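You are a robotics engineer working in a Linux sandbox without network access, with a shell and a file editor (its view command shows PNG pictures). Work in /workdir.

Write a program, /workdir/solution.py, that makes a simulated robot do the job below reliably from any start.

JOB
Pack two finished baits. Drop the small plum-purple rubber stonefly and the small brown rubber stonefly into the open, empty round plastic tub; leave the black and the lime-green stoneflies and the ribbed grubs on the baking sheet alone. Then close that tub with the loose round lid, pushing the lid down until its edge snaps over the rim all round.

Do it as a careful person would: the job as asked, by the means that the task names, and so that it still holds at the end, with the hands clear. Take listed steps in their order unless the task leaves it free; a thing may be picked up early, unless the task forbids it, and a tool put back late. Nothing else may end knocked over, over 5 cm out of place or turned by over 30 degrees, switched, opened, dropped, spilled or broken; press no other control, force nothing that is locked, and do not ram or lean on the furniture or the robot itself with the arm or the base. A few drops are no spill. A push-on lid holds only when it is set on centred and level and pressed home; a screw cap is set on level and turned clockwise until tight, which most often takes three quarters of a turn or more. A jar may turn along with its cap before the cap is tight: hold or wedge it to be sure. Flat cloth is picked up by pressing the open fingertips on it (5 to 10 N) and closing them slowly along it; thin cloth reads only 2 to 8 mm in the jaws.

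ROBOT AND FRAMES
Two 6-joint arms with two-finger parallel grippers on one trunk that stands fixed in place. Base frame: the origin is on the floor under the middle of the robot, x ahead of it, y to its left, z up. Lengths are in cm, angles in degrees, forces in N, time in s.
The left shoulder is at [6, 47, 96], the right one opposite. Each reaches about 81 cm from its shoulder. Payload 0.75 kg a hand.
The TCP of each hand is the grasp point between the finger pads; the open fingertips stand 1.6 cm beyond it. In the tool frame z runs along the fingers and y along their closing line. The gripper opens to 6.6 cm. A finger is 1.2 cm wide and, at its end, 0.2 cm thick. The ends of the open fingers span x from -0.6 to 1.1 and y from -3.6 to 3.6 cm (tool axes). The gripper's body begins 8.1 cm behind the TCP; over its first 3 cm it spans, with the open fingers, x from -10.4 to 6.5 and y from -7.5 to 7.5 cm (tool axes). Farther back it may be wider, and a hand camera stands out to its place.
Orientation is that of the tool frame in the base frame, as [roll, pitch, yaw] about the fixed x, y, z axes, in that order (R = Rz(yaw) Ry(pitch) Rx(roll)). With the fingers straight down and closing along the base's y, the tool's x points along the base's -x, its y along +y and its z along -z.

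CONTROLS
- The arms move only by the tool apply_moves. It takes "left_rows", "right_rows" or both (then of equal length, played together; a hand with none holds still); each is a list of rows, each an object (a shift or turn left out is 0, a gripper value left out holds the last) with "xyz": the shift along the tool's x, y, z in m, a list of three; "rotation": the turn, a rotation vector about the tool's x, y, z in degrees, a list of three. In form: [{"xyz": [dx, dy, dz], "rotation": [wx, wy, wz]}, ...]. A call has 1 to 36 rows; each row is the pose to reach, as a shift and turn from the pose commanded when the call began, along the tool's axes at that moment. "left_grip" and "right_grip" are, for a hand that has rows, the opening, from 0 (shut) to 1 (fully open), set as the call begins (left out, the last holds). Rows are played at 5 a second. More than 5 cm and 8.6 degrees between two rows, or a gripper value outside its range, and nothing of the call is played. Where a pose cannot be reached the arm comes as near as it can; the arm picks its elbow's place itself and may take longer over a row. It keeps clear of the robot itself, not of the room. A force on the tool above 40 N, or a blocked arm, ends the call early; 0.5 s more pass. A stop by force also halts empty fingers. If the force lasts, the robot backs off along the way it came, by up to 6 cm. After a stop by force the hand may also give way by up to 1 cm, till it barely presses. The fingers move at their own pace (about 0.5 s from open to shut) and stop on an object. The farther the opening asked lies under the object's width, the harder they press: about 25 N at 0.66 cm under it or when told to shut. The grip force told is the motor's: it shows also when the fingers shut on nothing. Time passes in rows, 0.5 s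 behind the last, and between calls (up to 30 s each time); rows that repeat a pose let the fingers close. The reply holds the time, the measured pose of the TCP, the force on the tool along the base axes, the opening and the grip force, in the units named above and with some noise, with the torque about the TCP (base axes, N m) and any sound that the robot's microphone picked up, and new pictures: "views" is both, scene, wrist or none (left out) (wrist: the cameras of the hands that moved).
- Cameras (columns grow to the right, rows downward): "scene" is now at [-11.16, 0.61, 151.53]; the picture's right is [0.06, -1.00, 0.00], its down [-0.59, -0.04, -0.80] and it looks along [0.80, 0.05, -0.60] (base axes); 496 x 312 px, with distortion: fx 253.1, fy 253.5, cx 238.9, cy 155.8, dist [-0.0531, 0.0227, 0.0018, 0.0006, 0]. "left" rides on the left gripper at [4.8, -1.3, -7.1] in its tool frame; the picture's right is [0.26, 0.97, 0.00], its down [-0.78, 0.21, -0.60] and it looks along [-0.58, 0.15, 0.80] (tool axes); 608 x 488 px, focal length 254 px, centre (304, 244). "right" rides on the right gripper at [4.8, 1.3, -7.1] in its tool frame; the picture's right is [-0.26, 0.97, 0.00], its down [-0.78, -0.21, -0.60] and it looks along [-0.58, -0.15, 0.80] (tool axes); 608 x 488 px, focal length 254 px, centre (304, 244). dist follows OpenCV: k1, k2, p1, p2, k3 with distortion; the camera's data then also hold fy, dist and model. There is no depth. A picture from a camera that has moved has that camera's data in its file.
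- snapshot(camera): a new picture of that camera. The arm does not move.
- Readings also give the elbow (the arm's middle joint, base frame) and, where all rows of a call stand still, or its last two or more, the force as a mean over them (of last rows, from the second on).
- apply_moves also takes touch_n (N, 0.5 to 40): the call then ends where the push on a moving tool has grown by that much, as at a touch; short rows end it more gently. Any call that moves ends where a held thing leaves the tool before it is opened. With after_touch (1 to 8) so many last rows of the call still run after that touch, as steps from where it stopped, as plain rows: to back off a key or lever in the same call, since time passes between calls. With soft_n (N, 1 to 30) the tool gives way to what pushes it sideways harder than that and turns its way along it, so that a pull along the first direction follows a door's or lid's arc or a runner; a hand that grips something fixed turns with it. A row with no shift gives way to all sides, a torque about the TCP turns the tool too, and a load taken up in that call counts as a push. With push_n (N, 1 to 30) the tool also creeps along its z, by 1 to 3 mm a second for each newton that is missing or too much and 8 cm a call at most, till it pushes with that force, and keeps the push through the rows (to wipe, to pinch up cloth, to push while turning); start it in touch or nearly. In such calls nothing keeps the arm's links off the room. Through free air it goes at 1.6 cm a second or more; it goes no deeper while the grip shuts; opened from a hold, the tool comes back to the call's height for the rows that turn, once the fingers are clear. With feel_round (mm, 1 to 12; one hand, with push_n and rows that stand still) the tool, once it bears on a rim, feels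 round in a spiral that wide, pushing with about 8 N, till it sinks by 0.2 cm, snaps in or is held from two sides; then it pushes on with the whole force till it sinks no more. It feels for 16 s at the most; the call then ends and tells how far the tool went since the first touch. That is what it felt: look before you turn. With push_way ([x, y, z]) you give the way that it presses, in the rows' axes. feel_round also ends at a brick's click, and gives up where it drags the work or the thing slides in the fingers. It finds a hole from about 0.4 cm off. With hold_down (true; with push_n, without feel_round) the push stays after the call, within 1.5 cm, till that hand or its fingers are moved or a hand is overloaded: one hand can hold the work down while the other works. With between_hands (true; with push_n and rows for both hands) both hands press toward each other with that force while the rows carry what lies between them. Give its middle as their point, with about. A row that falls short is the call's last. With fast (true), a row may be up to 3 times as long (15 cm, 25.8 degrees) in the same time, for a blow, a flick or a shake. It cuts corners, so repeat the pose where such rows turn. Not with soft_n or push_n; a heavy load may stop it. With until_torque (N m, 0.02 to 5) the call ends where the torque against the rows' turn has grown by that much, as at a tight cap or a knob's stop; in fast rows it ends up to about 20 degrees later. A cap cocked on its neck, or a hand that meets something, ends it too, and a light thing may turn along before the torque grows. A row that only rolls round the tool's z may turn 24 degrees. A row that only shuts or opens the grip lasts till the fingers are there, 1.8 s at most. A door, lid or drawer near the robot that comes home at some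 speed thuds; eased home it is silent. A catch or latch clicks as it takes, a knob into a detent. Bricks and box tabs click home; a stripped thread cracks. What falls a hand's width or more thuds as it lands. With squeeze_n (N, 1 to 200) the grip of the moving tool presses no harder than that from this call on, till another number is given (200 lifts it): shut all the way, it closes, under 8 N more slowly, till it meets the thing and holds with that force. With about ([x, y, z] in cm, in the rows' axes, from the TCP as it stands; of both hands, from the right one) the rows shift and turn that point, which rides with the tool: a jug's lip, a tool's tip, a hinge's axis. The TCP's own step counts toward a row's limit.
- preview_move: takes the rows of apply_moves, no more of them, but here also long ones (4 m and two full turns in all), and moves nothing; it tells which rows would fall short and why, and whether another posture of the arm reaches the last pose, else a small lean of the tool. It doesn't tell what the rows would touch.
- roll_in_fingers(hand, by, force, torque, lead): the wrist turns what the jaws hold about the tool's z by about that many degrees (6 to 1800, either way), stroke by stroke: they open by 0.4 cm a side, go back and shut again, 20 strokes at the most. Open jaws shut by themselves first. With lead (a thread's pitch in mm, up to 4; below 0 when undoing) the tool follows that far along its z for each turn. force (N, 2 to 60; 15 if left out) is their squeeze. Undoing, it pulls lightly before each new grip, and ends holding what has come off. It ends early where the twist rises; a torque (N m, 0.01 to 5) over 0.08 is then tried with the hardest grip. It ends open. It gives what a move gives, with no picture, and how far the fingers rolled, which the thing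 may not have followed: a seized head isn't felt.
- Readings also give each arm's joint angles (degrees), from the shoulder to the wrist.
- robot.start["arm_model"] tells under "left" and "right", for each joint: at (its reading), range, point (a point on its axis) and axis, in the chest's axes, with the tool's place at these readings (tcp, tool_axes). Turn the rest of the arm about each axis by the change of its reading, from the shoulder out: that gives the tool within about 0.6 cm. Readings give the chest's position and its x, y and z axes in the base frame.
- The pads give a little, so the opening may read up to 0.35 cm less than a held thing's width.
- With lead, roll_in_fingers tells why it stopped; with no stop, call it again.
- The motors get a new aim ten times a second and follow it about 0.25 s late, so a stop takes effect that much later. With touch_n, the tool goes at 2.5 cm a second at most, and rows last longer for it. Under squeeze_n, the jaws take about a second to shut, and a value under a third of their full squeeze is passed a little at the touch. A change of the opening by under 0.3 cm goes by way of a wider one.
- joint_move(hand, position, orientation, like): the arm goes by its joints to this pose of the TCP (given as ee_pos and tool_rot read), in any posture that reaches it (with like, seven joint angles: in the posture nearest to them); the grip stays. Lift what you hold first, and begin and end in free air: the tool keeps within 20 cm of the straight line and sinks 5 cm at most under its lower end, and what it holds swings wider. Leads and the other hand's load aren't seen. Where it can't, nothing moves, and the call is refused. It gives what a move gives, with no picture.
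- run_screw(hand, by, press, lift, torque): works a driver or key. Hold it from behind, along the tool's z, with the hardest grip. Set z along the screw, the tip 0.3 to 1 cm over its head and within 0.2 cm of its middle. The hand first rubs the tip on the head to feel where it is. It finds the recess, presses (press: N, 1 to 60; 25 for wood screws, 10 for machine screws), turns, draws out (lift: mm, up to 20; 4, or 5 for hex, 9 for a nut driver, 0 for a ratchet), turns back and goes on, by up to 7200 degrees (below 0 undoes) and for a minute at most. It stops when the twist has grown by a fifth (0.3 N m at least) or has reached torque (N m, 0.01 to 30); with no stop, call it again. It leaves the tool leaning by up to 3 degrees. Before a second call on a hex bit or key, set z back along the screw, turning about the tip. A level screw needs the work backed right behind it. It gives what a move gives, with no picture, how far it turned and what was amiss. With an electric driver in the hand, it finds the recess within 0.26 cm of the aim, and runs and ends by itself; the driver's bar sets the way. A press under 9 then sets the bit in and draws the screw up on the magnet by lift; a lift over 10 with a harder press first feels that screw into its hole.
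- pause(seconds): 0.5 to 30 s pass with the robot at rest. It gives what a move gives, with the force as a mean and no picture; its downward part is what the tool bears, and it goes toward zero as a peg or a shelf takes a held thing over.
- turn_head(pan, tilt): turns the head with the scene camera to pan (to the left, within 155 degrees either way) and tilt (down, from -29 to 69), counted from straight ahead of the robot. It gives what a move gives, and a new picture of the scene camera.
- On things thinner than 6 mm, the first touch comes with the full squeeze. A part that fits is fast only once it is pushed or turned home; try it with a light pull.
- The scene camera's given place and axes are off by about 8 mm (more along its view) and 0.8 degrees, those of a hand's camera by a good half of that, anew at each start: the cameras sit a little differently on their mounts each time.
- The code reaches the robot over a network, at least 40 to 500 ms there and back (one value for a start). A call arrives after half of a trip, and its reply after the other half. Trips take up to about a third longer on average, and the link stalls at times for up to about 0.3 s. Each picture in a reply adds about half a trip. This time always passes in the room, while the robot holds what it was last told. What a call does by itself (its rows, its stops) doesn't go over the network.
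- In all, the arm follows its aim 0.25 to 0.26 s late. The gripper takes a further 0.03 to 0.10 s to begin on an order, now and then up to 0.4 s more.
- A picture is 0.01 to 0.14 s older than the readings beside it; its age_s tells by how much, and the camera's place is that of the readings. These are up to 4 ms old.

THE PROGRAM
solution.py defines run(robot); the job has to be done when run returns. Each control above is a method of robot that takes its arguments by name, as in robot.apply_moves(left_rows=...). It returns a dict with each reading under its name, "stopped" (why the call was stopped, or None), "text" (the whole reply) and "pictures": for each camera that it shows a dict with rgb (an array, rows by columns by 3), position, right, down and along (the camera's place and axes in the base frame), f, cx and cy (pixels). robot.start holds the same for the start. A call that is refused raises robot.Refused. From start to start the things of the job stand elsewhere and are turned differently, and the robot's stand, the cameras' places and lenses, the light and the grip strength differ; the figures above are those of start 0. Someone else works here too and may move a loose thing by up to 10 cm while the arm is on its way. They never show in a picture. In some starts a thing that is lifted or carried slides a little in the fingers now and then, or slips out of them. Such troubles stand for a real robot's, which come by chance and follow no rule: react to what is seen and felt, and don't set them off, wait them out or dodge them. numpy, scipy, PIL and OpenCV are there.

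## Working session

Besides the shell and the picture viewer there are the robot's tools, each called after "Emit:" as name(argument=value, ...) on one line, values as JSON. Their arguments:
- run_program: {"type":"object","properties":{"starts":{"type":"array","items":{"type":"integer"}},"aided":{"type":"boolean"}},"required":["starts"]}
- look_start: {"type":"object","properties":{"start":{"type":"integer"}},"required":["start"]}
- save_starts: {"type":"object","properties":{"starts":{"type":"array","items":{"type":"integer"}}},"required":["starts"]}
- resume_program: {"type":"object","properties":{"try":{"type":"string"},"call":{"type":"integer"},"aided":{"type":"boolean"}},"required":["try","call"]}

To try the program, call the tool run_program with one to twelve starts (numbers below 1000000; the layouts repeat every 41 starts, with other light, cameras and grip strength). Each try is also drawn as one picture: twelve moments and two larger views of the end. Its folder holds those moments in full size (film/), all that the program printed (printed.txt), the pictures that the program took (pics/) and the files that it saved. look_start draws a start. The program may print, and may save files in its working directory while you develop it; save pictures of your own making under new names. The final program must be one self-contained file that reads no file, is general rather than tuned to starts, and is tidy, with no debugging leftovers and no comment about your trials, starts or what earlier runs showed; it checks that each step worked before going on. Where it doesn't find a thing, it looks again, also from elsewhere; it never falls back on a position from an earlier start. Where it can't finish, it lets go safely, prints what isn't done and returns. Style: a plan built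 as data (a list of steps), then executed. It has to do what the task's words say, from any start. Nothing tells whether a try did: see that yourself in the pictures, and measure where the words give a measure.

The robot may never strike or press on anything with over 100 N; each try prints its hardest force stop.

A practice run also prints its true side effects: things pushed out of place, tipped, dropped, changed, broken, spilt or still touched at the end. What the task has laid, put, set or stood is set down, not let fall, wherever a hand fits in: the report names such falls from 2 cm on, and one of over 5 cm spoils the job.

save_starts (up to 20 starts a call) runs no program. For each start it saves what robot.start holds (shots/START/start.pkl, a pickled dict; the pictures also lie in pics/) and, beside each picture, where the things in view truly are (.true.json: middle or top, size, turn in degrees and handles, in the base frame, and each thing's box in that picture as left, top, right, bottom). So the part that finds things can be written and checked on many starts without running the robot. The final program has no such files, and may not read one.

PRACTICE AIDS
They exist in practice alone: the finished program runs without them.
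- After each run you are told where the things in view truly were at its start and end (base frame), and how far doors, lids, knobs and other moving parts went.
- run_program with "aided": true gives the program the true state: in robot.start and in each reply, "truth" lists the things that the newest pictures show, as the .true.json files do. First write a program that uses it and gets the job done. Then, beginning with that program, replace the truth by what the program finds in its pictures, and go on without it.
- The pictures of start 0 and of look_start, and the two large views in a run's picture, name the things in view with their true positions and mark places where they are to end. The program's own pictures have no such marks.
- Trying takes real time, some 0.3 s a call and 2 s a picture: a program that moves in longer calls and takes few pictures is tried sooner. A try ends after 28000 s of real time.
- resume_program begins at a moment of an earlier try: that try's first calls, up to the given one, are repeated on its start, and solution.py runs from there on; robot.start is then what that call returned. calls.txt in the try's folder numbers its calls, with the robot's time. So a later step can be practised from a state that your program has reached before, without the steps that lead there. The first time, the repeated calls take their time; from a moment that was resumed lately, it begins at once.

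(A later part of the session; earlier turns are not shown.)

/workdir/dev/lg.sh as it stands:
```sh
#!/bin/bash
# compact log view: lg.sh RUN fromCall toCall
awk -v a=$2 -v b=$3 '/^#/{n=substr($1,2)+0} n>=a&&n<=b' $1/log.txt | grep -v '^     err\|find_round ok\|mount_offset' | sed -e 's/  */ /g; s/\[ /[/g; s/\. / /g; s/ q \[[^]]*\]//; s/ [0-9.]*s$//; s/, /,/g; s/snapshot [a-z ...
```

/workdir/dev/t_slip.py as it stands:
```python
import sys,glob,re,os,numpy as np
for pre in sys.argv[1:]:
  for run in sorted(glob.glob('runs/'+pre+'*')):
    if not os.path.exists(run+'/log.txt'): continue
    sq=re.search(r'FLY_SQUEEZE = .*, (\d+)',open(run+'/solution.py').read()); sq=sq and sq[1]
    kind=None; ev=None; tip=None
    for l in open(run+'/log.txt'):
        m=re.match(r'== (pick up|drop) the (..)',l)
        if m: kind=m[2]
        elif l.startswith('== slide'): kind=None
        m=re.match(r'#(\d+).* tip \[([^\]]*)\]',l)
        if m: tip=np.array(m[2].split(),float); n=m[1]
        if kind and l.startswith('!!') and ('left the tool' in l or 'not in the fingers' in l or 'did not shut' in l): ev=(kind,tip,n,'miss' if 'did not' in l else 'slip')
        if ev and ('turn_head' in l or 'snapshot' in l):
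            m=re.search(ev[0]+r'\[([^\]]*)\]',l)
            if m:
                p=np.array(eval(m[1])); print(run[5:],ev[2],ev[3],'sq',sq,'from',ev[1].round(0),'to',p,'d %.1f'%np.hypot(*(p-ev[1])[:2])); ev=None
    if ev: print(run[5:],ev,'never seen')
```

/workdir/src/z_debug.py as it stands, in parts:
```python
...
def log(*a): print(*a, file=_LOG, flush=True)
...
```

Emit:
run_program(starts=[1054,1055,1056,1057,1058,1059,1060,1061,1062,1063,1064,1065], aided=true)

```text
start 1054: the program ran to its end; ended at 304 s after 160 calls; force stops 0; side effects: none; picture: runs/094_start1054/film.png
truly, at the start (base frame, cm): plum stonefly middle [48.1, 13.9, 94.3], turned -23.0 degrees; bait tub middle [44.8, 5.8, 97.0], turned 179.0 degrees; brown stonefly middle [44.2, 24.5, 94.3], turned -173.0 degrees; tool drawer middle [48.6, -37.4, 83.5], slid to 0.0 (shut 0.0, open 30.0); jug cap middle [66.9, 12.0, 101.2], turned -90.0 degrees; tub lid middle [47.0, -10.0, 94.6], turned -90.0 degrees; hook drawer middle [48.6, 5.4, 83.5], slid to 0.0 (shut 0.0, open 30.0); tub lid middle [67.9, 9.7, 99.9], turned -90.0 degrees
truly, at the end (base frame, cm): bait tub middle [43.6, 6.2, 97.0], turned -179.0 degrees; tool drawer middle [48.6, -37.4, 83.5], slid to 0.0 (shut 0.0, open 30.0)
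truly, parts that move: tool drawer slides from 0 (shut) to 300 (open) mm: 0 at the start, 0 to 0 on the way, 0 at the end; hook drawer slides from 0 (shut) to 300 (open) mm: 0 at the start, 0 to 0 on the way, 0 at the end
done

start 1055: the program ran to its end; ended at 295 s after 164 calls; force stops 0; side effects: none; picture: runs/094_start1055/film.png
truly, at the start (base frame, cm): plum stonefly middle [48.9, 2.2, 94.3], turned -150.0 degrees; bait tub middle [38.7, -6.9, 97.0], turned -102.0 degrees; brown stonefly middle [34.2, 14.8, 94.3], turned 101.0 degrees; tub lid middle [47.0, -20.0, 94.6], turned -90.0 degrees; hook drawer middle [48.6, -4.6, 83.5], slid to 0.0 (shut 0.0, open 30.0)
truly, at the end (base frame, cm): bait tub middle [37.1, -6.4, 97.0], turned -105.0 degrees; brown stonefly middle [37.8, -5.4, 94.7], turned 138.0 degrees; tool drawer middle [48.6, -47.4, 83.5], slid to 0.0 (shut 0.0, open 30.0); tub lid middle [37.1, -6.4, 99.6], turned -79.0 degrees
truly, parts that move: hook drawer slides from 0 (shut) to 300 (open) mm: 0 at the start, 0 to 0 on the way, 0 at the end; tool drawer slides from 0 (shut) to 300 (open) mm: 0 at the start, 0 to 0 on the way, 0 at the end
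pick up the plum stonefly: the plum stonefly is no longer where it was
done

start 1056: the program ran to its end; ended at 251 s after 138 calls; force stops 0; side effects: none; picture: runs/094_start1056/film.png
truly, at the start (base frame, cm): plum stonefly middle [50.7, 20.5, 94.3], turned 36.0 degrees; bait tub middle [48.5, 1.2, 97.0], turned 2.0 degrees; brown stonefly middle [57.4, 13.5, 94.3], turned 26.0 degrees; tool drawer middle [58.6, -47.4, 83.5], slid to 0.0 (shut 0.0, open 30.0); tub lid middle [57.0, -20.0, 94.6], turned -90.0 degrees
truly, at the end (base frame, cm): plum stonefly middle [47.8, -0.9, 94.7], turned -53.0 degrees; bait tub middle [47.5, 1.0, 97.0], turned 2.0 degrees; brown stonefly middle [63.6, 10.1, 94.3], turned 39.0 degrees; tub lid middle [57.0, -20.0, 94.6], turned -90.0 degrees; tool drawer middle [58.6, -47.4, 83.5], slid to 0.0 (shut 0.0, open 30.0)
truly, parts that move: tool drawer slides from 0 (shut) to 300 (open) mm: 0 at the start, 0 to 0 on the way, 0 at the end; hook drawer slides from 0 (shut) to 300 (open) mm: 0 at the start, 0 to 0 on the way, 0 at the end
pick up the brown stonefly: the brown stonefly is no longer where it was
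pick up the brown stonefly: the brown stonefly is no longer where it was
pick up the brown stonefly: the left arm can't reach there
pick up the brown stonefly: the brown stonefly is no longer where it was
pick up the brown stonefly: the brown stonefly is no longer where it was
pick up the brown stonefly: the brown stonefly is no longer where it was
not done: pick up the brown stonefly, drop the brown stonefly, slide the lid near the edge, slide the lid over the edge, pinch the lid, hook the lid on the tub, let the lid down, look at the lid, level the lid, keep the tub in its place, press the lid home

start 1057: the program ran to its end; ended at 252 s after 141 calls; force stops 0; side effects: none; picture: runs/094_start1057/film.png
truly, at the start (base frame, cm): plum stonefly middle [39.1, 5.2, 94.3], turned -144.0 degrees; bait tub middle [42.0, -4.8, 97.0], turned -174.0 degrees; brown stonefly middle [49.3, 13.1, 94.3], turned -7.0 degrees; tub lid middle [47.0, -20.0, 94.6], turned -90.0 degrees; hook drawer middle [48.6, -4.6, 83.5], slid to 0.0 (shut 0.0, open 30.0)
truly, at the end (base frame, cm): plum stonefly middle [40.7, -5.1, 94.7], turned -53.0 degrees; bait tub middle [39.4, -4.9, 97.0], turned -173.0 degrees; brown stonefly middle [40.0, -6.2, 94.7], turned -50.0 degrees; tool drawer middle [48.6, -47.4, 83.5], slid to 0.0 (shut 0.0, open 30.0)
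truly, parts that move: hook drawer slides from 0 (shut) to 300 (open) mm: 0 at the start, 0 to 0 on the way, 0 at the end; tool drawer slides from 0 (shut) to 300 (open) mm: 0 at the start, 0 to 0 on the way, 0 at the end
done

start 1058: the program ran to its end; ended at 259 s after 132 calls; force stops 0; side effects: none; picture: runs/094_start1058/film.png
truly, at the start (base frame, cm): plum stonefly middle [34.4, 27.0, 94.3], turned -75.0 degrees; bait tub middle [35.0, 11.7, 97.0], turned -158.0 degrees; brown stonefly middle [40.5, 22.3, 94.3], turned 179.0 degrees; jug cap middle [61.9, 17.0, 101.2], turned -90.0 degrees; tool drawer middle [43.6, -32.4, 83.5], slid to 0.0 (shut 0.0, open 30.0); tub lid middle [62.9, 14.7, 99.9], turned -90.0 degrees; plastisol puck middle [62.9, 14.7, 96.7], turned -90.0 degrees; bait tub middle [62.9, 14.7, 97.4], turned -90.0 degrees; hook drawer middle [43.6, 10.4, 83.5], slid to 0.0 (shut 0.0, open 30.0); tub lid middle [42.0, -5.0, 94.6], turned -90.0 degrees; chartreuse bottle cap middle [56.0, -82.0, 108.0], turned -90.0 degrees
truly, at the end (base frame, cm): bait tub middle [33.9, 12.2, 97.0], turned -158.0 degrees; tub lid middle [33.9, 12.2, 99.6], turned -80.0 degrees; tool drawer middle [43.6, -32.4, 83.5], slid to 0.0 (shut 0.0, open 30.0); chartreuse bottle cap middle [56.0, -82.0, 108.0], turned -90.0 degrees
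truly, parts that move: tool drawer slides from 0 (shut) to 300 (open) mm: 0 at the start, 0 to 0 on the way, 0 at the end; hook drawer slides from 0 (shut) to 300 (open) mm: 0 at the start, 0 to 0 on the way, 0 at the end
done

start 1059: the program ran to its end; ended at 274 s after 147 calls; force stops 0; side effects: none; picture: runs/094_start1059/film.png
truly, at the start (base frame, cm): bait tub middle [41.4, -4.9, 97.0], turned 99.0 degrees; tub lid middle [52.0, -25.0, 94.6], turned -90.0 degrees; hook drawer middle [53.6, -9.6, 83.5], slid to 0.0 (shut 0.0, open 30.0)
truly, at the end (base frame, cm): plum stonefly middle [41.0, -6.1, 94.7], turned 157.0 degrees; bait tub middle [39.5, -4.9, 97.0], turned 99.0 degrees; brown stonefly middle [40.9, -7.1, 94.7], turned 164.0 degrees; tool drawer middle [53.6, -52.4, 83.5], slid to 0.0 (shut 0.0, open 30.0)
truly, parts that move: hook drawer slides from 0 (shut) to 300 (open) mm: 0 at the start, 0 to 0 on the way, 0 at the end; tool drawer slides from 0 (shut) to 300 (open) mm: 0 at the start, 0 to 0 on the way, 0 at the end
drop the plum stonefly: the right arm was stopped: stopped in row 6 (right hand): the held thing left the tool; the commanded pose is now the measured one
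done

start 1060: the program ran to its end; ended at 243 s after 133 calls; force stops 0; side effects: none; picture: runs/094_start1060/film.png
truly, at the start (base frame, cm): plum stonefly middle [43.3, 27.4, 94.3], turned -16.0 degrees; bait tub middle [48.1, 10.9, 97.0], turned -172.0 degrees; brown stonefly middle [34.9, 9.1, 94.3], turned 42.0 degrees; tool drawer middle [48.6, -37.4, 83.5], slid to 0.0 (shut 0.0, open 30.0); jug cap middle [66.9, 12.0, 101.2], turned -90.0 degrees; hook drawer middle [48.6, 5.4, 83.5], slid to 0.0 (shut 0.0, open 30.0); tub lid middle [47.0, -10.0, 94.6], turned -90.0 degrees
truly, at the end (base frame, cm): bait tub middle [46.9, 11.3, 97.0], turned -170.0 degrees; tool drawer middle [48.6, -37.4, 83.5], slid to 0.0 (shut 0.0, open 30.0); tub lid middle [46.9, 11.3, 99.6], turned -81.0 degrees
truly, parts that move: tool drawer slides from 0 (shut) to 300 (open) mm: 0 at the start, 0 to 0 on the way, 0 at the end; hook drawer slides from 0 (shut) to 300 (open) mm: 0 at the start, 0 to 0 on the way, 0 at the end
done

start 1061: the program ran to its end; ended at 344 s after 162 calls; force stops 0; side effects: none; picture: runs/094_start1061/film.png
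truly, at the start (base frame, cm): plum stonefly middle [45.0, 29.2, 94.3], turned 91.0 degrees; bait tub middle [41.5, 13.0, 97.0], turned -66.0 degrees; brown stonefly middle [36.3, 23.9, 94.3], turned -173.0 degrees; tool drawer middle [43.6, -32.4, 83.5], slid to 0.0 (shut 0.0, open 30.0); jug cap middle [61.9, 17.0, 101.2], turned -90.0 degrees; tub lid middle [62.9, 14.7, 99.9], turned -90.0 degrees; hook drawer middle [43.6, 10.4, 83.5], slid to 0.0 (shut 0.0, open 30.0); plastisol puck middle [62.9, 14.7, 96.7], turned -90.0 degrees; bait tub middle [62.9, 14.7, 97.4], turned -90.0 degrees; tub lid middle [42.0, -5.0, 94.6], turned -90.0 degrees
truly, at the end (base frame, cm): bait tub middle [40.1, 13.6, 97.0], turned -68.0 degrees; tub lid middle [40.1, 13.6, 99.6], turned -70.0 degrees; tool drawer middle [43.6, -32.4, 83.5], slid to 0.0 (shut 0.0, open 30.0)
truly, parts that move: tool drawer slides from 0 (shut) to 300 (open) mm: 0 at the start, 0 to 0 on the way, 0 at the end; hook drawer slides from 0 (shut) to 300 (open) mm: 0 at the start, 0 to 0 on the way, 0 at the end
pick up the plum stonefly: the plum stonefly is no longer where it was
done

start 1062: the program ran to its end; ended at 302 s after 155 calls; force stops 0; side effects: none; picture: runs/094_start1062/film.png
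truly, at the start (base frame, cm): plum stonefly middle [49.3, 31.2, 94.3], turned 158.0 degrees; bait tub middle [44.1, 9.0, 97.0], turned -109.0 degrees; brown stonefly middle [41.6, 27.7, 94.3], turned 26.0 degrees; tool drawer middle [48.6, -37.4, 83.5], slid to 0.0 (shut 0.0, open 30.0); tub lid middle [47.0, -10.0, 94.6], turned -90.0 degrees; jug cap middle [66.9, 12.0, 101.2], turned -90.0 degrees; hook drawer middle [48.6, 5.4, 83.5], slid to 0.0 (shut 0.0, open 30.0)
truly, at the end (base frame, cm): bait tub middle [43.0, 9.6, 97.0], turned -109.0 degrees; tool drawer middle [48.6, -37.4, 83.5], slid to 0.0 (shut 0.0, open 30.0); tub lid middle [43.0, 9.6, 99.6], turned -77.0 degrees
truly, parts that move: tool drawer slides from 0 (shut) to 300 (open) mm: 0 at the start, 0 to 0 on the way, 0 at the end; hook drawer slides from 0 (shut) to 300 (open) mm: 0 at the start, 0 to 0 on the way, 0 at the end
pick up the plum stonefly: the plum stonefly is no longer where it was
done

start 1063: the program ran to its end; ended at 310 s after 157 calls; force stops 0; side effects: none; picture: runs/094_start1063/film.png
truly, at the start (base frame, cm): plum stonefly middle [48.9, 24.3, 94.3], turned 52.0 degrees; bait tub middle [48.1, 3.8, 97.0], turned 46.0 degrees; brown stonefly middle [53.8, 19.7, 94.3], turned 161.0 degrees; tool drawer middle [53.6, -42.4, 83.5], slid to 0.0 (shut 0.0, open 30.0); tub lid middle [52.0, -15.0, 94.6], turned -90.0 degrees
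truly, at the end (base frame, cm): bait tub middle [47.9, 3.9, 97.0], turned 45.0 degrees; tool drawer middle [53.6, -42.4, 83.5], slid to 0.0 (shut 0.0, open 30.0)
truly, parts that move: tool drawer slides from 0 (shut) to 300 (open) mm: 0 at the start, 0 to 0 on the way, 0 at the end; hook drawer slides from 0 (shut) to 300 (open) mm: 0 at the start, 0 to 0 on the way, 0 at the end
pick up the brown stonefly: the brown stonefly is no longer where it was
done

start 1064: the program ran to its end; ended at 286 s after 144 calls; force stops 0; side effects: none; picture: runs/094_start1064/film.png
truly, at the start (base frame, cm): plum stonefly middle [48.9, -12.0, 94.3], turned -81.0 degrees; bait tub middle [37.7, -13.1, 97.0], turned 48.0 degrees; brown stonefly middle [41.9, 10.2, 94.3], turned -151.0 degrees; tub lid middle [47.0, -30.0, 94.6], turned -90.0 degrees; hook drawer middle [48.6, -14.6, 83.5], slid to 0.0 (shut 0.0, open 30.0)
truly, at the end (base frame, cm): plum stonefly middle [36.5, -12.9, 94.7], turned -134.0 degrees; bait tub middle [36.8, -13.7, 97.0], turned 48.0 degrees; brown stonefly middle [37.7, -16.1, 94.7], turned 112.0 degrees; tub lid middle [36.8, -13.7, 99.6], turned -70.0 degrees; tool drawer middle [48.6, -57.4, 83.5], slid to 0.0 (shut 0.0, open 30.0)
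truly, parts that move: hook drawer slides from 0 (shut) to 300 (open) mm: 0 at the start, 0 to 0 on the way, 0 at the end; tool drawer slides from 0 (shut) to 300 (open) mm: 0 at the start, 0 to 0 on the way, 0 at the end
done

start 1065: the program ran to its end; ended at 340 s after 153 calls; force stops 0; side effects: none; picture: runs/094_start1065/film.png
truly, at the start (base frame, cm): plum stonefly middle [42.3, 33.0, 94.3], turned 56.0 degrees; bait tub middle [42.0, 13.9, 97.0], turned -1.0 degrees; brown stonefly middle [49.4, 23.4, 94.3], turned 62.0 degrees; tool drawer middle [43.6, -32.4, 83.5], slid to 0.0 (shut 0.0, open 30.0); jug cap middle [61.9, 17.0, 101.2], turned -90.0 degrees; tub lid middle [62.9, 14.7, 99.9], turned -90.0 degrees; hook drawer middle [43.6, 10.4, 83.5], slid to 0.0 (shut 0.0, open 30.0); plastisol puck middle [62.9, 14.7, 96.7], turned -90.0 degrees; bait tub middle [62.9, 14.7, 97.4], turned -90.0 degrees; tub lid middle [42.0, -5.0, 94.6], turned -90.0 degrees; chartreuse bottle cap middle [56.0, -82.0, 108.0], turned -90.0 degrees
truly, at the end (base frame, cm): bait tub middle [40.5, 14.0, 97.0], turned -1.0 degrees; tub lid middle [40.5, 14.0, 99.6], turned -84.0 degrees; tool drawer middle [43.6, -32.4, 83.5], slid to 0.0 (shut 0.0, open 30.0); chartreuse bottle cap middle [56.0, -82.0, 108.0], turned -90.0 degrees
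truly, parts that move: tool drawer slides from 0 (shut) to 300 (open) mm: 0 at the start, 0 to 0 on the way, 0 at the end; hook drawer slides from 0 (shut) to 300 (open) mm: 0 at the start, 0 to 0 on the way, 0 at the end
pick up the brown stonefly: the brown stonefly is no longer where it was
done
```

```bash
cd /workdir && python3 dev/sum.py runs/094*; python3 dev/t_slip.py 094; grep -h "_grip': 0.0}" runs/094*/log.txt | sed 's/.* op \([0-9.]* F[0-9]*\).*/\1/' | tr '\n' ','
```

```text
094_start1054 t304 op0.73 0.0,-0.1,2.7/0 m0.9 [-0.8 -0.6] stray [-0.3 0.6] P SNAP done
094_start1055 t295 <pick up the pl: the plum stonefly is no longer where it was> op0.75 0.0,0.0,2.7/0 m1.6 [-1. 0.2] stray [-0.8 0.2] SNAP P done
094_start1056 t251 <pick up the br: the brown stonefly is no longer where it was> <pick up the br: the brown stonefly is no longer where it was> <pick up the br: the left arm can't reach there> <pick up the br: the brown stonefly is no longer where it was> <pick up the br: the brown stonefly is no longer where it was> <pick up the br: the brown stonefly is no longer where it was> not done: pick up the brown stonefly, dr
094_start1057 t252 op0.89 0.0,0.0,2.7/0 m2.6 [-0.3 -0.1] stray [-1.3 -0.2] P SNAP done
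094_start1058 t259 op0.66 0.0,0.0,2.7/0 m1.0 [-0.7 0.3] stray [-0.5 0.1] SNAP P done
094_start1059 t274 <drop the plum : the right arm was stopped: stopped in row 6 (right hand): the he> op0.7 0.1,0.0,2.7/0 m1.9 [-0.4 0. ] stray [-1.1 -0.2] SNAP P done
094_start1060 t243 op0.73 -0.1,0.0,2.7/0 m1.1 [0.3 -0.5] stray [-0.7 0.3] SNAP P done
094_start1061 t343 <pick up the pl: the plum stonefly is no longer where it was> op0.58 -0.1,-0.2,2.7/0 m1.6 [-1. 0.7] stray [-0.3 -0.5] P SNAP P done
094_start1062 t302 <pick up the pl: the plum stonefly is no longer where it was> op0.75 0.0,0.0,2.7/0 m1.0 [-0.9 0.1] stray [-0.3 0. ] SNAP P done
094_start1063 t310 <pick up the br: the brown stonefly is no longer where it was> op0.78 0.2,0.1,2.7/0 m0.2 [-0. -0.7] stray [0.2 0.5] P SNAP done
094_start1064 t286 op0.65 0.1,0.0,2.7/0 m1.0 [-0.3 0.6] stray [-0.5 -0.6] SNAP P done
094_start1065 t340 <pick up the br: the brown stonefly is no longer where it was> op0.68 0.0,0.0,2.7/0 m1.3 [-0.9 -0.1] stray [-0.2 0.1] SNAP P done
094_start1059 36 slip sq None from [ 43.  -4. 101.] to [42.9 -6.1 94.7] d 2.3
0.73 F9,0.66 F15,0.91 F33,0.63 F9,0.67 F17,0.9 F33,0.66 F9,0.78 F6,0.75 F6,0.95 F30,0.59 F25,0.64 F26,0.89 F33,0.72 F8,0.69 F17,0.92 F25,0.73 F12,0.63 F9,0.92 F33,0.7 F15,0.68 F12,0.92 F22,0.66 F19,0.59 F24,0.94 F32,0.7 F15,0.64 F12,0.94 F20,0.65 F24,0.66 F9,0.94 F33,0.61 F20,0.63 F9,0.93 F24,
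```

```bash
cd /workdir && grep -n '^==\|^!!' runs/094_start1056/log.txt | sed -n 4,14p | cut -c1-60 | tr '\n' ';'; echo; awk '/== pick up the brown/{f=1} /== find the things/{f=0} f' runs/094_start1056/log.txt | grep -v '^     err\|mount_off' | sed -e 's/  */ /g; s/\[ /[/g; s/\. / /g; s/ [0-9.]*s$//; s/snapshot.*br/br/; s/ lid\[.*//; s/ F[0-9]* \[[^]]*\]//' | cut -c1-120 | head -90
```

```text
51:== drop the plum stonefly;73:== pick up the brown stonefly;91:!! TROUBLE the brown stonefly is no longer where it was;95:== find the things;105:== look into the tub;113:== pick up the plum stonefly;114:== drop the plum stonefly;115:== pick up the brown stonefly;128:!! TROUBLE the brown stonefly is no longer where it was;132:== find the things;142:== look into the tub;
== pick up the brown stonefly
#35 t61 l r9 tip [53.38 15.77 103.94] op 6.55 q [-33 25 59 -0 70 0.]
#36 br[57.4, 13.5, 94.3] y26
 find_flies ['brown [56.8 13.4] y30 s0.82']
#37 t63 l r7 tip [52.32 14.14 103.83] op 6.55 q [-40 28 54 13 76 -31.]
#38 br[57.4, 13.5, 94.3] y26
 find_flies ['brown [56.2 13.5] y30 s0.79']
#39 t65 l r2 {'left_grip': 0.4545454545454546} tip [52.34 14.14 103.84] op 3.07 q [-40 28 54 13 76 -31.]
#40 t67 l r7 tip [56.38 13.32 97.35] op 3.07 q [-37 36 53 12 68 -30.]
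#41 br[63.6, 10.1, 94.3] y39
 find_flies []
#42 t69 l r4 tip [55.49 13.5 100.2 ] op 3.07 q [-38 34 52 12 71 -30.]
#43 br[63.6, 10.1, 94.3] y39
 find_flies []
!! TROUBLE the brown stonefly is no longer where it was
#44 t70 l r4 tip [53.72 13.76 103.88] op 3.07 q [-39 30 52 12 75 -29.]
#45 t71 l jm tip [53.65 13.78 103.5 ] op 3.07 q [-39 30 52 12 75 -29.]
#46 t72 l r4 tip [50.13 16.66 109.07] op 3.07 q [-39 23 52 12 85 -28.]
== pick up the brown stonefly
#52 t89 l r11 tip [58.93 14.95 101.02] op 6.56 q [-31 21 82 -0 27 0.]
#53 br[63.6, 10.1, 94.3] y39
 find_flies ['brown [63.7 11.4] y60 s0.90']
#54 t93 l r10 tip [60.97 18.66 101.81] op 6.56 q [-16 34 56 -39 65 63.]
#55 br[63.6, 10.1, 94.3] y39
 find_flies []
#56 t95 l r5 tip [61.62 16.86 100.23] op 6.56 q [-18 37 54 -39 63 63.]
#57 br[63.6, 10.1, 94.3] y39
 find_flies []
!! TROUBLE the brown stonefly is no longer where it was
#58 t97 l r5 tip [61.21 19.29 100.9 ] op 6.56 q [-15 35 56 -39 66 63.]
#59 t98 l jm tip [61.19 19.34 100.29] op 6.56 q [-15 36 56 -39 66 63.]
#60 t99 l r5 tip [57.14 20.57 109 ] op 6.56 q [-15 28 52 -36 78 54.]
== pick up the brown stonefly
#65 t118 r r23 tip [30.2 -47.09 115.81] op 6.62 q [-0 -17 86 0 112 -0.]
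#66 t123 l r22 tip [59.45 14.74 101.76] op 6.56 q [-31 24 73 -0 38 0.]
#67 br[63.6, 10.1, 94.3] y39
 find_flies ['brown [63.6 10.9] y60 s0.89']
#68 t126 l r10 tip [60.94 18.18 101.75] op 6.56 q [-16 35 55 -39 65 62.]
#69 br[63.6, 10.1, 94.3] y39
 find_flies ['brown [65.5 8.6] y70 s0.61']
#70 t128 l r2 {'left_grip': 0.4545454545454546} tip [60.95 18.18 101.76] op 3.05 q [-16 35 55 -39 65 63.]
!! TROUBLE the left arm can't reach there
#71 t130 l r5 tip [60.51 20.66 102.69] op 3.05 q [-14 33 56 -39 69 63.]
#72 t130 l jm tip [60.48 20.68 102.22] op 3.05 q [-14 33 56 -39 69 63.]
#73 t132 l r5 tip [57.33 21.52 109 ] op 3.05 q [-14 28 51 -37 79 55.]
== pick up the brown stonefly
#78 t150 r r23 tip [30.12 -47.05 116.08] op 6.62 q [0 -18 86 -0 112 -0.]
#79 t155 l r22 tip [59.59 14.55 101.8 ] op 3.05 q [-31 24 73 0 38 -0.]
#80 t157 l r2 {'left_grip': 1.0} tip [59.61 14.52 101.84] op 6.54 q [-31 24 72 -0 38 0.]
#81 br[63.6, 10.1, 94.3] y39
 find_flies ['brown [63.6 10.9] y50 s0.88']
#82 t160 l r9 tip [55.8 10.96 101.89] op 6.54 q [-46 30 63 37 58 -58.]
#83 br[63.6, 10.1, 94.3] y39
 find_flies ['brown [61 10.9] y50 s0.85']
#84 t161 l r2 {'left_grip': 0.4545454545454546} tip [55.77 10.88 101.87] op 3.03 q [-46 30 63 37 58 -58.]
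#85 t163 l r6 tip [61.42 10.74 97.54] op 3.03 q [-42 41 52 35 55 -54.]
#86 br[63.6, 10.1, 94.3] y39
 find_flies ['brown [61.7 10.9] y50 s0.84']
#87 t165 l r4 tip [62.07 10.9 95.52] op 3.03 q [-41 43 53 35 53 -55.]
#88 t168 l r13 {'push_n': 6} tip [62.23 10.76 93.74] op 3.02 q [-41 43 56 38 50 -60.]
#89 t169 l r2 tip [62.23 10.75 93.73] op 3.02 q [-41 43 56 38 50 -60.]
#90 t170 l r3 tip [62.02 10.97 94.11] op 3.04 q [-41 43 54 36 52 -56.]
#91 t171 l r2 tip [62.09 10.93 95.32] op 3.04 q [-41 44 52 35 54 -54.]
#92 t172 l r1 tip [62.08 10.95 95.62] op 3.04 q [-41 43 51 35 55 -54.]
#93 t173 l jm tip [62.07 10.93 95.16] op 3.04 q [-41 44 51 35 55 -54.]
#94 t174 l r4 tip [62.15 10.88 96.86] op 3.04 q [-41 43 49 34 56 -53.]
#95 br[63.6, 10.1, 94.3] y39
 find_flies ['brown [62.7 11.1] y50 s0.87']
#96 t176 l r4 tip [62.99 11.01 94.85] op 3.04 q [-41 45 50 35 53 -54.]
#97 t179 l r13 {'push_n': 6} tip [63.1 11 93.75] op 2.97 q [-41 45 52 37 51 -56.]
#98 t180 l r2 tip [63.1 11 93.75] op 2.97 q [-41 45 52 36 51 -56.]
#99 t181 l r2 {'left_grip': 0.14393939393939395} tip [63.05 10.72 93.68] op 0.95 q [-41 45 52 36 51 -56.]
#100 t183 l r2 {'left_grip': 0.4545454545454546} tip [63.19 11.11 93.78] op 2.9 q [-40 45 52 37 51 -56.]
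#101 t184 l r3 tip [63.07 11.12 94.58] op 2.99 q [-40 45 50 35 54 -54.]
#102 t185 l r2 tip [63.07 11.18 95.46] op 2.99 q [-40 45 48 34 55 -52.]
#103 t186 l jm tip [63.02 11.16 94.93] op 2.99 q [-40 46 48 34 55 -52.]
#104 t187 l r4 tip [63.02 11.16 96.86] op 2.99 q [-41 44 47 34 56 -52.]
#105 br[63.6, 10.1, 94.3] y39
 find_flies ['brown [62.9 11.1] y50 s0.87']
#106 t189 l r4 tip [61.07 11.28 98.67] op 2.99 q [-42 40 52 35 57 -53.]
#107 br[63.6, 10.1, 94.3] y39
 find_flies ['brown [62.7 11 ] y50 s0.86']
!! TROUBLE the brown stonefly is no longer where it was
#108 t190 l r4 tip [58.27 11.25 101.64] op 2.99 q [-44 34 57 36 58 -55.]
#109 t191 l jm tip [58.15 11.19 100.96] op 2.99 q [-44 34 57 35 59 -55.]
#110 t193 l r5 tip [55.85 13.78 108.72] op 2.99 q [-44 28 52 32 70 -46.]
== pick up the brown stonefly
#116 t212 l r11 tip [58.89 14.77 101.08] op 6.59 q [-31 21 82 -0 27 -0.]
#117 br[63.6, 10.1, 94.3] y39
 find_flies ['brown [63.6 11.3] y60 s0.89']
```

```bash
cd /workdir && python3 dev/rec.py runs/094_start1056 3 0.85 53 55 69 83 86 95 105 107 117; dev/lg.sh runs/094_start1056 116 136 | cut -c1-110
```

```text
#116 l r11 tip [58.89 14.77 101.08] op 6.59 F0 [1.9,-1.3,6.1]
#117 S pl[47.8,-0.9,94.7] y-53 tub[47.5,1.0,97.0] t0 br[63.6,10.1,94.3] y39 lid[57.0,-20.0,94.6] t0
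 ff [brown [63.6 11.3] y60 s0.89]
#118 l r10 tip [60.89 18.65 101.63] op 6.59 F0 [-23.9,5.6,-5.9]
#119 S pl[47.8,-0.9,94.7] y-53 tub[47.5,1.0,97.0] t0 br[63.6,10.1,94.3] y39 lid[57.0,-20.0,94.6] t0
 ff []
#120 l r5 tip [61.52 16.83 99.94] op 6.59 F0 [-21.9,8.0,-3.5]
#121 S pl[47.8,-0.9,94.7] y-53 tub[47.5,1.0,97.0] t0 br[63.6,10.1,94.3] y39 lid[57.0,-20.0,94.6] t0
 ff []
!! TROUBLE the brown stonefly is no longer where it was
#122 l r4 tip [61.06 19.35 100.77] op 6.59 F0 [24.9,-6.6,2.0]
#123 l jm tip [61.04 19.37 100.38] op 6.59 F0 [0.1,-1.1,5.2]
#124 l r5 tip [57.08 20.62 109.04] op 6.59 F0 [-0.2,0.5,-8.4]
== find the things
#125 l r19 tip [29.94 47.11 116.04] op 6.59 F0 [11.1,-0.2,8.7]
#126 turn_head None pl[47.8,-0.9,94.7] y-53 tub[47.5,1.0,97.0] t0 br[63.6,10.1,94.3] y39 lid[57.0,-20.0,94.6] 
 fit [48.95 1.01 94 ] axis [-0.1 0 ] sup 0.87
 fit [59.21 -20.41 94 ] axis [-0.1 0 ] sup 0.95
 find_front_edge [42.21 -20.41 94 ] 0.0
 ff [brown [32.5 -21 ] y140 s0.77,brown [33.1 -34.6] y150 s0.74,brown [33.6 1.1] y0 s0.46,brown [34.4 -22.1] y
== look into the tub
#127 l r22 tip [44.73 5.45 105.16] op 6.59 F0 [-10.2,10.9,-3.5]
#128 S pl[47.8,-0.9,94.7] y-53 tub[47.5,1.0,97.0] t0 br[63.6,10.1,94.3] y39 lid[57.0,-20.0,94.6] t0
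 fit [46.95 1.29 94.27] axis [5.7 4.6] sup 0.70
 ff_in_tub plum: [1 -2.6 0.7]
== pick up the plum stonefly
== drop the plum stonefly
== pick up the brown stonefly
#129 l r11 tip [59 14.63 101 ] op 6.59 F0 [-15.0,8.8,-1.2]
#130 S pl[47.8,-0.9,94.7] y-53 tub[47.5,1.0,97.0] t0 br[63.6,10.1,94.3] y39 lid[57.0,-20.0,94.6] t0
 ff [brown [63.5 11.4] y60 s0.90]
#131 l r10 tip [60.88 18.74 101.78] op 6.59 F0 [-22.6,6.2,-6.2]
#132 S pl[47.8,-0.9,94.7] y-53 tub[47.5,1.0,97.0] t0 br[63.6,10.1,94.3] y39 lid[57.0,-20.0,94.6] t0
 ff []
#133 l r4 tip [61.62 16.98 100.1 ] op 6.59 F0 [-22.1,7.3,-3.3]
#134 S pl[47.8,-0.9,94.7] y-53 tub[47.5,1.0,97.0] t0 br[63.6,10.1,94.3] y39 lid[57.0,-20.0,94.6] t0
 ff []
!! TROUBLE the brown stonefly is no longer where it was
#135 l r4 tip [61.14 19.42 100.9 ] op 6.59 F0 [23.6,-7.9,2.3]
#136 l jm tip [61.05 19.45 100.53] op 6.59 F0 [4.6,-0.3,5.8]
```

View /workdir/dev/a.png

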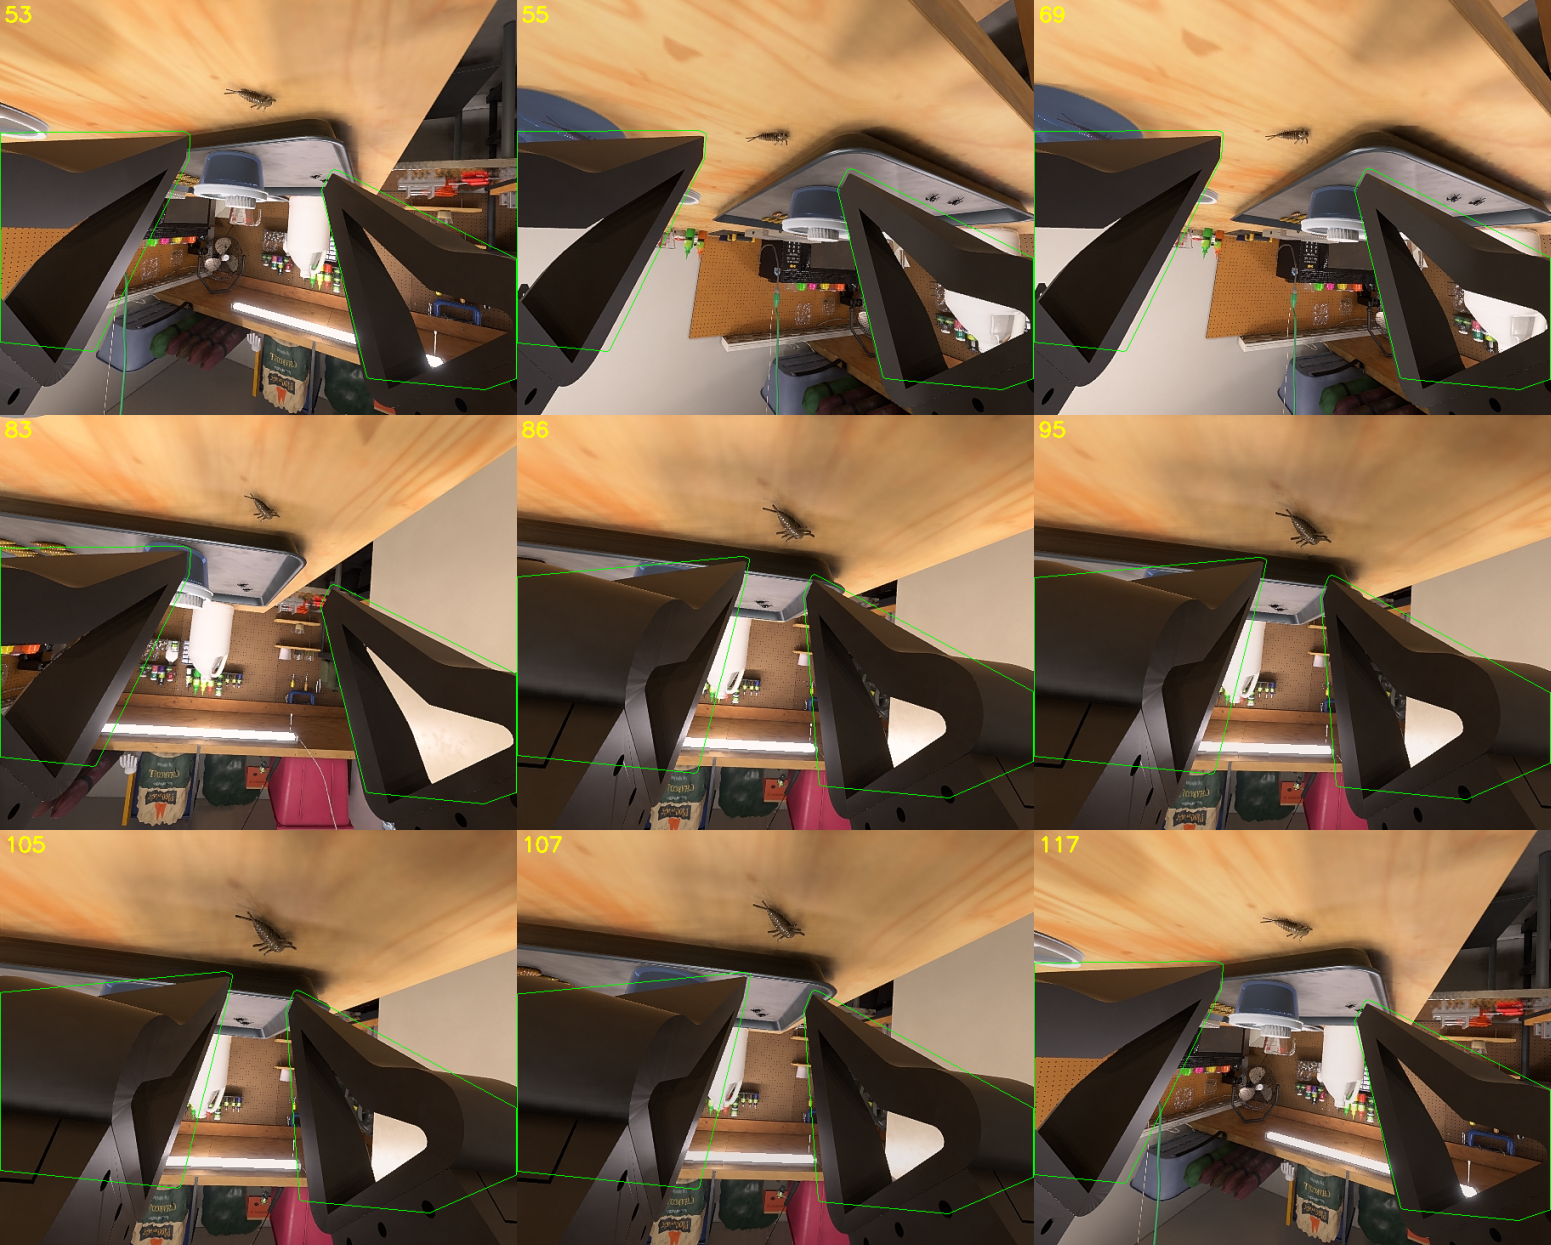

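```bash
cd /workdir && cat > dev/t_est.py <<'E'
import sys,glob,re,os,numpy as np
np.set_printoptions(precision=2,suppress=True,linewidth=200)
D=[]
for run in sorted(glob.glob('runs/0[6-9]*')):
    if not os.path.exists(run+'/log.txt'): continue
    for blk in open(run+'/log.txt').read().split('== '):
        m=re.match(r'pick up the (\w+)',blk)
        if not m or 'TROUBLE' in blk: continue
        E=[np.array(x.split(),float) for x in re.findall(r"find_flies \[.*?'%s \[([^\]]*)\]"%m[1],blk)]
        if len(E)>=3:
            h,a,c,f=E[0],E[1],E[2],E[-1]
            D.append([np.linalg.norm(x-f) for x in (h,a,(h+a)/2)]+[np.linalg.norm(h-a),np.linalg.norm(c-f)])
D=np.array(D); D=D[D.max(1)<6]; print(len(D),'hover above mid |h-a| close'); print(np.percentile(D,[50,90,98,100],axis=0))
E
python3 dev/t_est.py
```

```text
225 hover above mid |h-a| close
[[0.45 0.32 0.36 0.22 0.  ]
 [1.06 0.81 0.81 0.8  0.36]
 [1.49 1.04 1.11 1.14 0.67]
 [2.5  2.55 2.52 1.75 2.06]]
```

```bash
cd /workdir; ls; ls src; wc -l src/*; cat build.sh; cat dev/ed.py
```

```text
build.sh
dev
pics
runs
shots
solution.py
src
src_v1
src_v10
src_v11
src_v12
src_v13
src_v14
src_v15
src_v16
src_v17
src_v18
src_v19
src_v2
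src_v20
src_v21
src_v3
src_v4
src_v5
src_v6
src_v7
src_v8
src_v9
start0
a_head.py
b_vision.py
c_arm.py
d_job.py
e_plan.py
z_debug.py
  155 src/a_head.py
  351 src/b_vision.py
  287 src/c_arm.py
  683 src/d_job.py
   49 src/e_plan.py
   87 src/z_debug.py
 1612 total
#!/bin/bash
# usage: build.sh [debug]
cd /workdir; python3 - "$@" <<'P'
import sys
parts=['a_head','b_vision','c_arm','d_job','e_plan']+(['z_debug'] if 'debug' in sys.argv else [])
s='\n\n\n'.join(open(f'src/{p}.py').read().strip('\n') for p in parts)+'\n'
for a in sys.argv[1:]:
    if a.startswith('only='): s=s.replace("PLAN = [_step(s) for s in PLAN]","PLAN = [_step(s) for k, s in enumerate(PLAN) if k in (%s,)]"%a[5:])
open('solution.py','w').write(s); compile(s,'solution.py','exec')
P
def sub(path, old, new):
    s=open(path).read(); assert s.count(old)==1,(path,old,s.count(old)); open(path,'w').write(s.replace(old,new))
def cut(path, start, end, new):
    s=open(path).read(); assert s.count(start)==1,(start,s.count(start)); i=s.index(start); j=s.index(end,i+1) if end else len(s)
    open(path,'w').write(s[:i]+new+s[j:])
A,B,C,D,E=['/workdir/src/%s.py'%n for n in('a_head','b_vision','c_arm','d_job','e_plan')]
```

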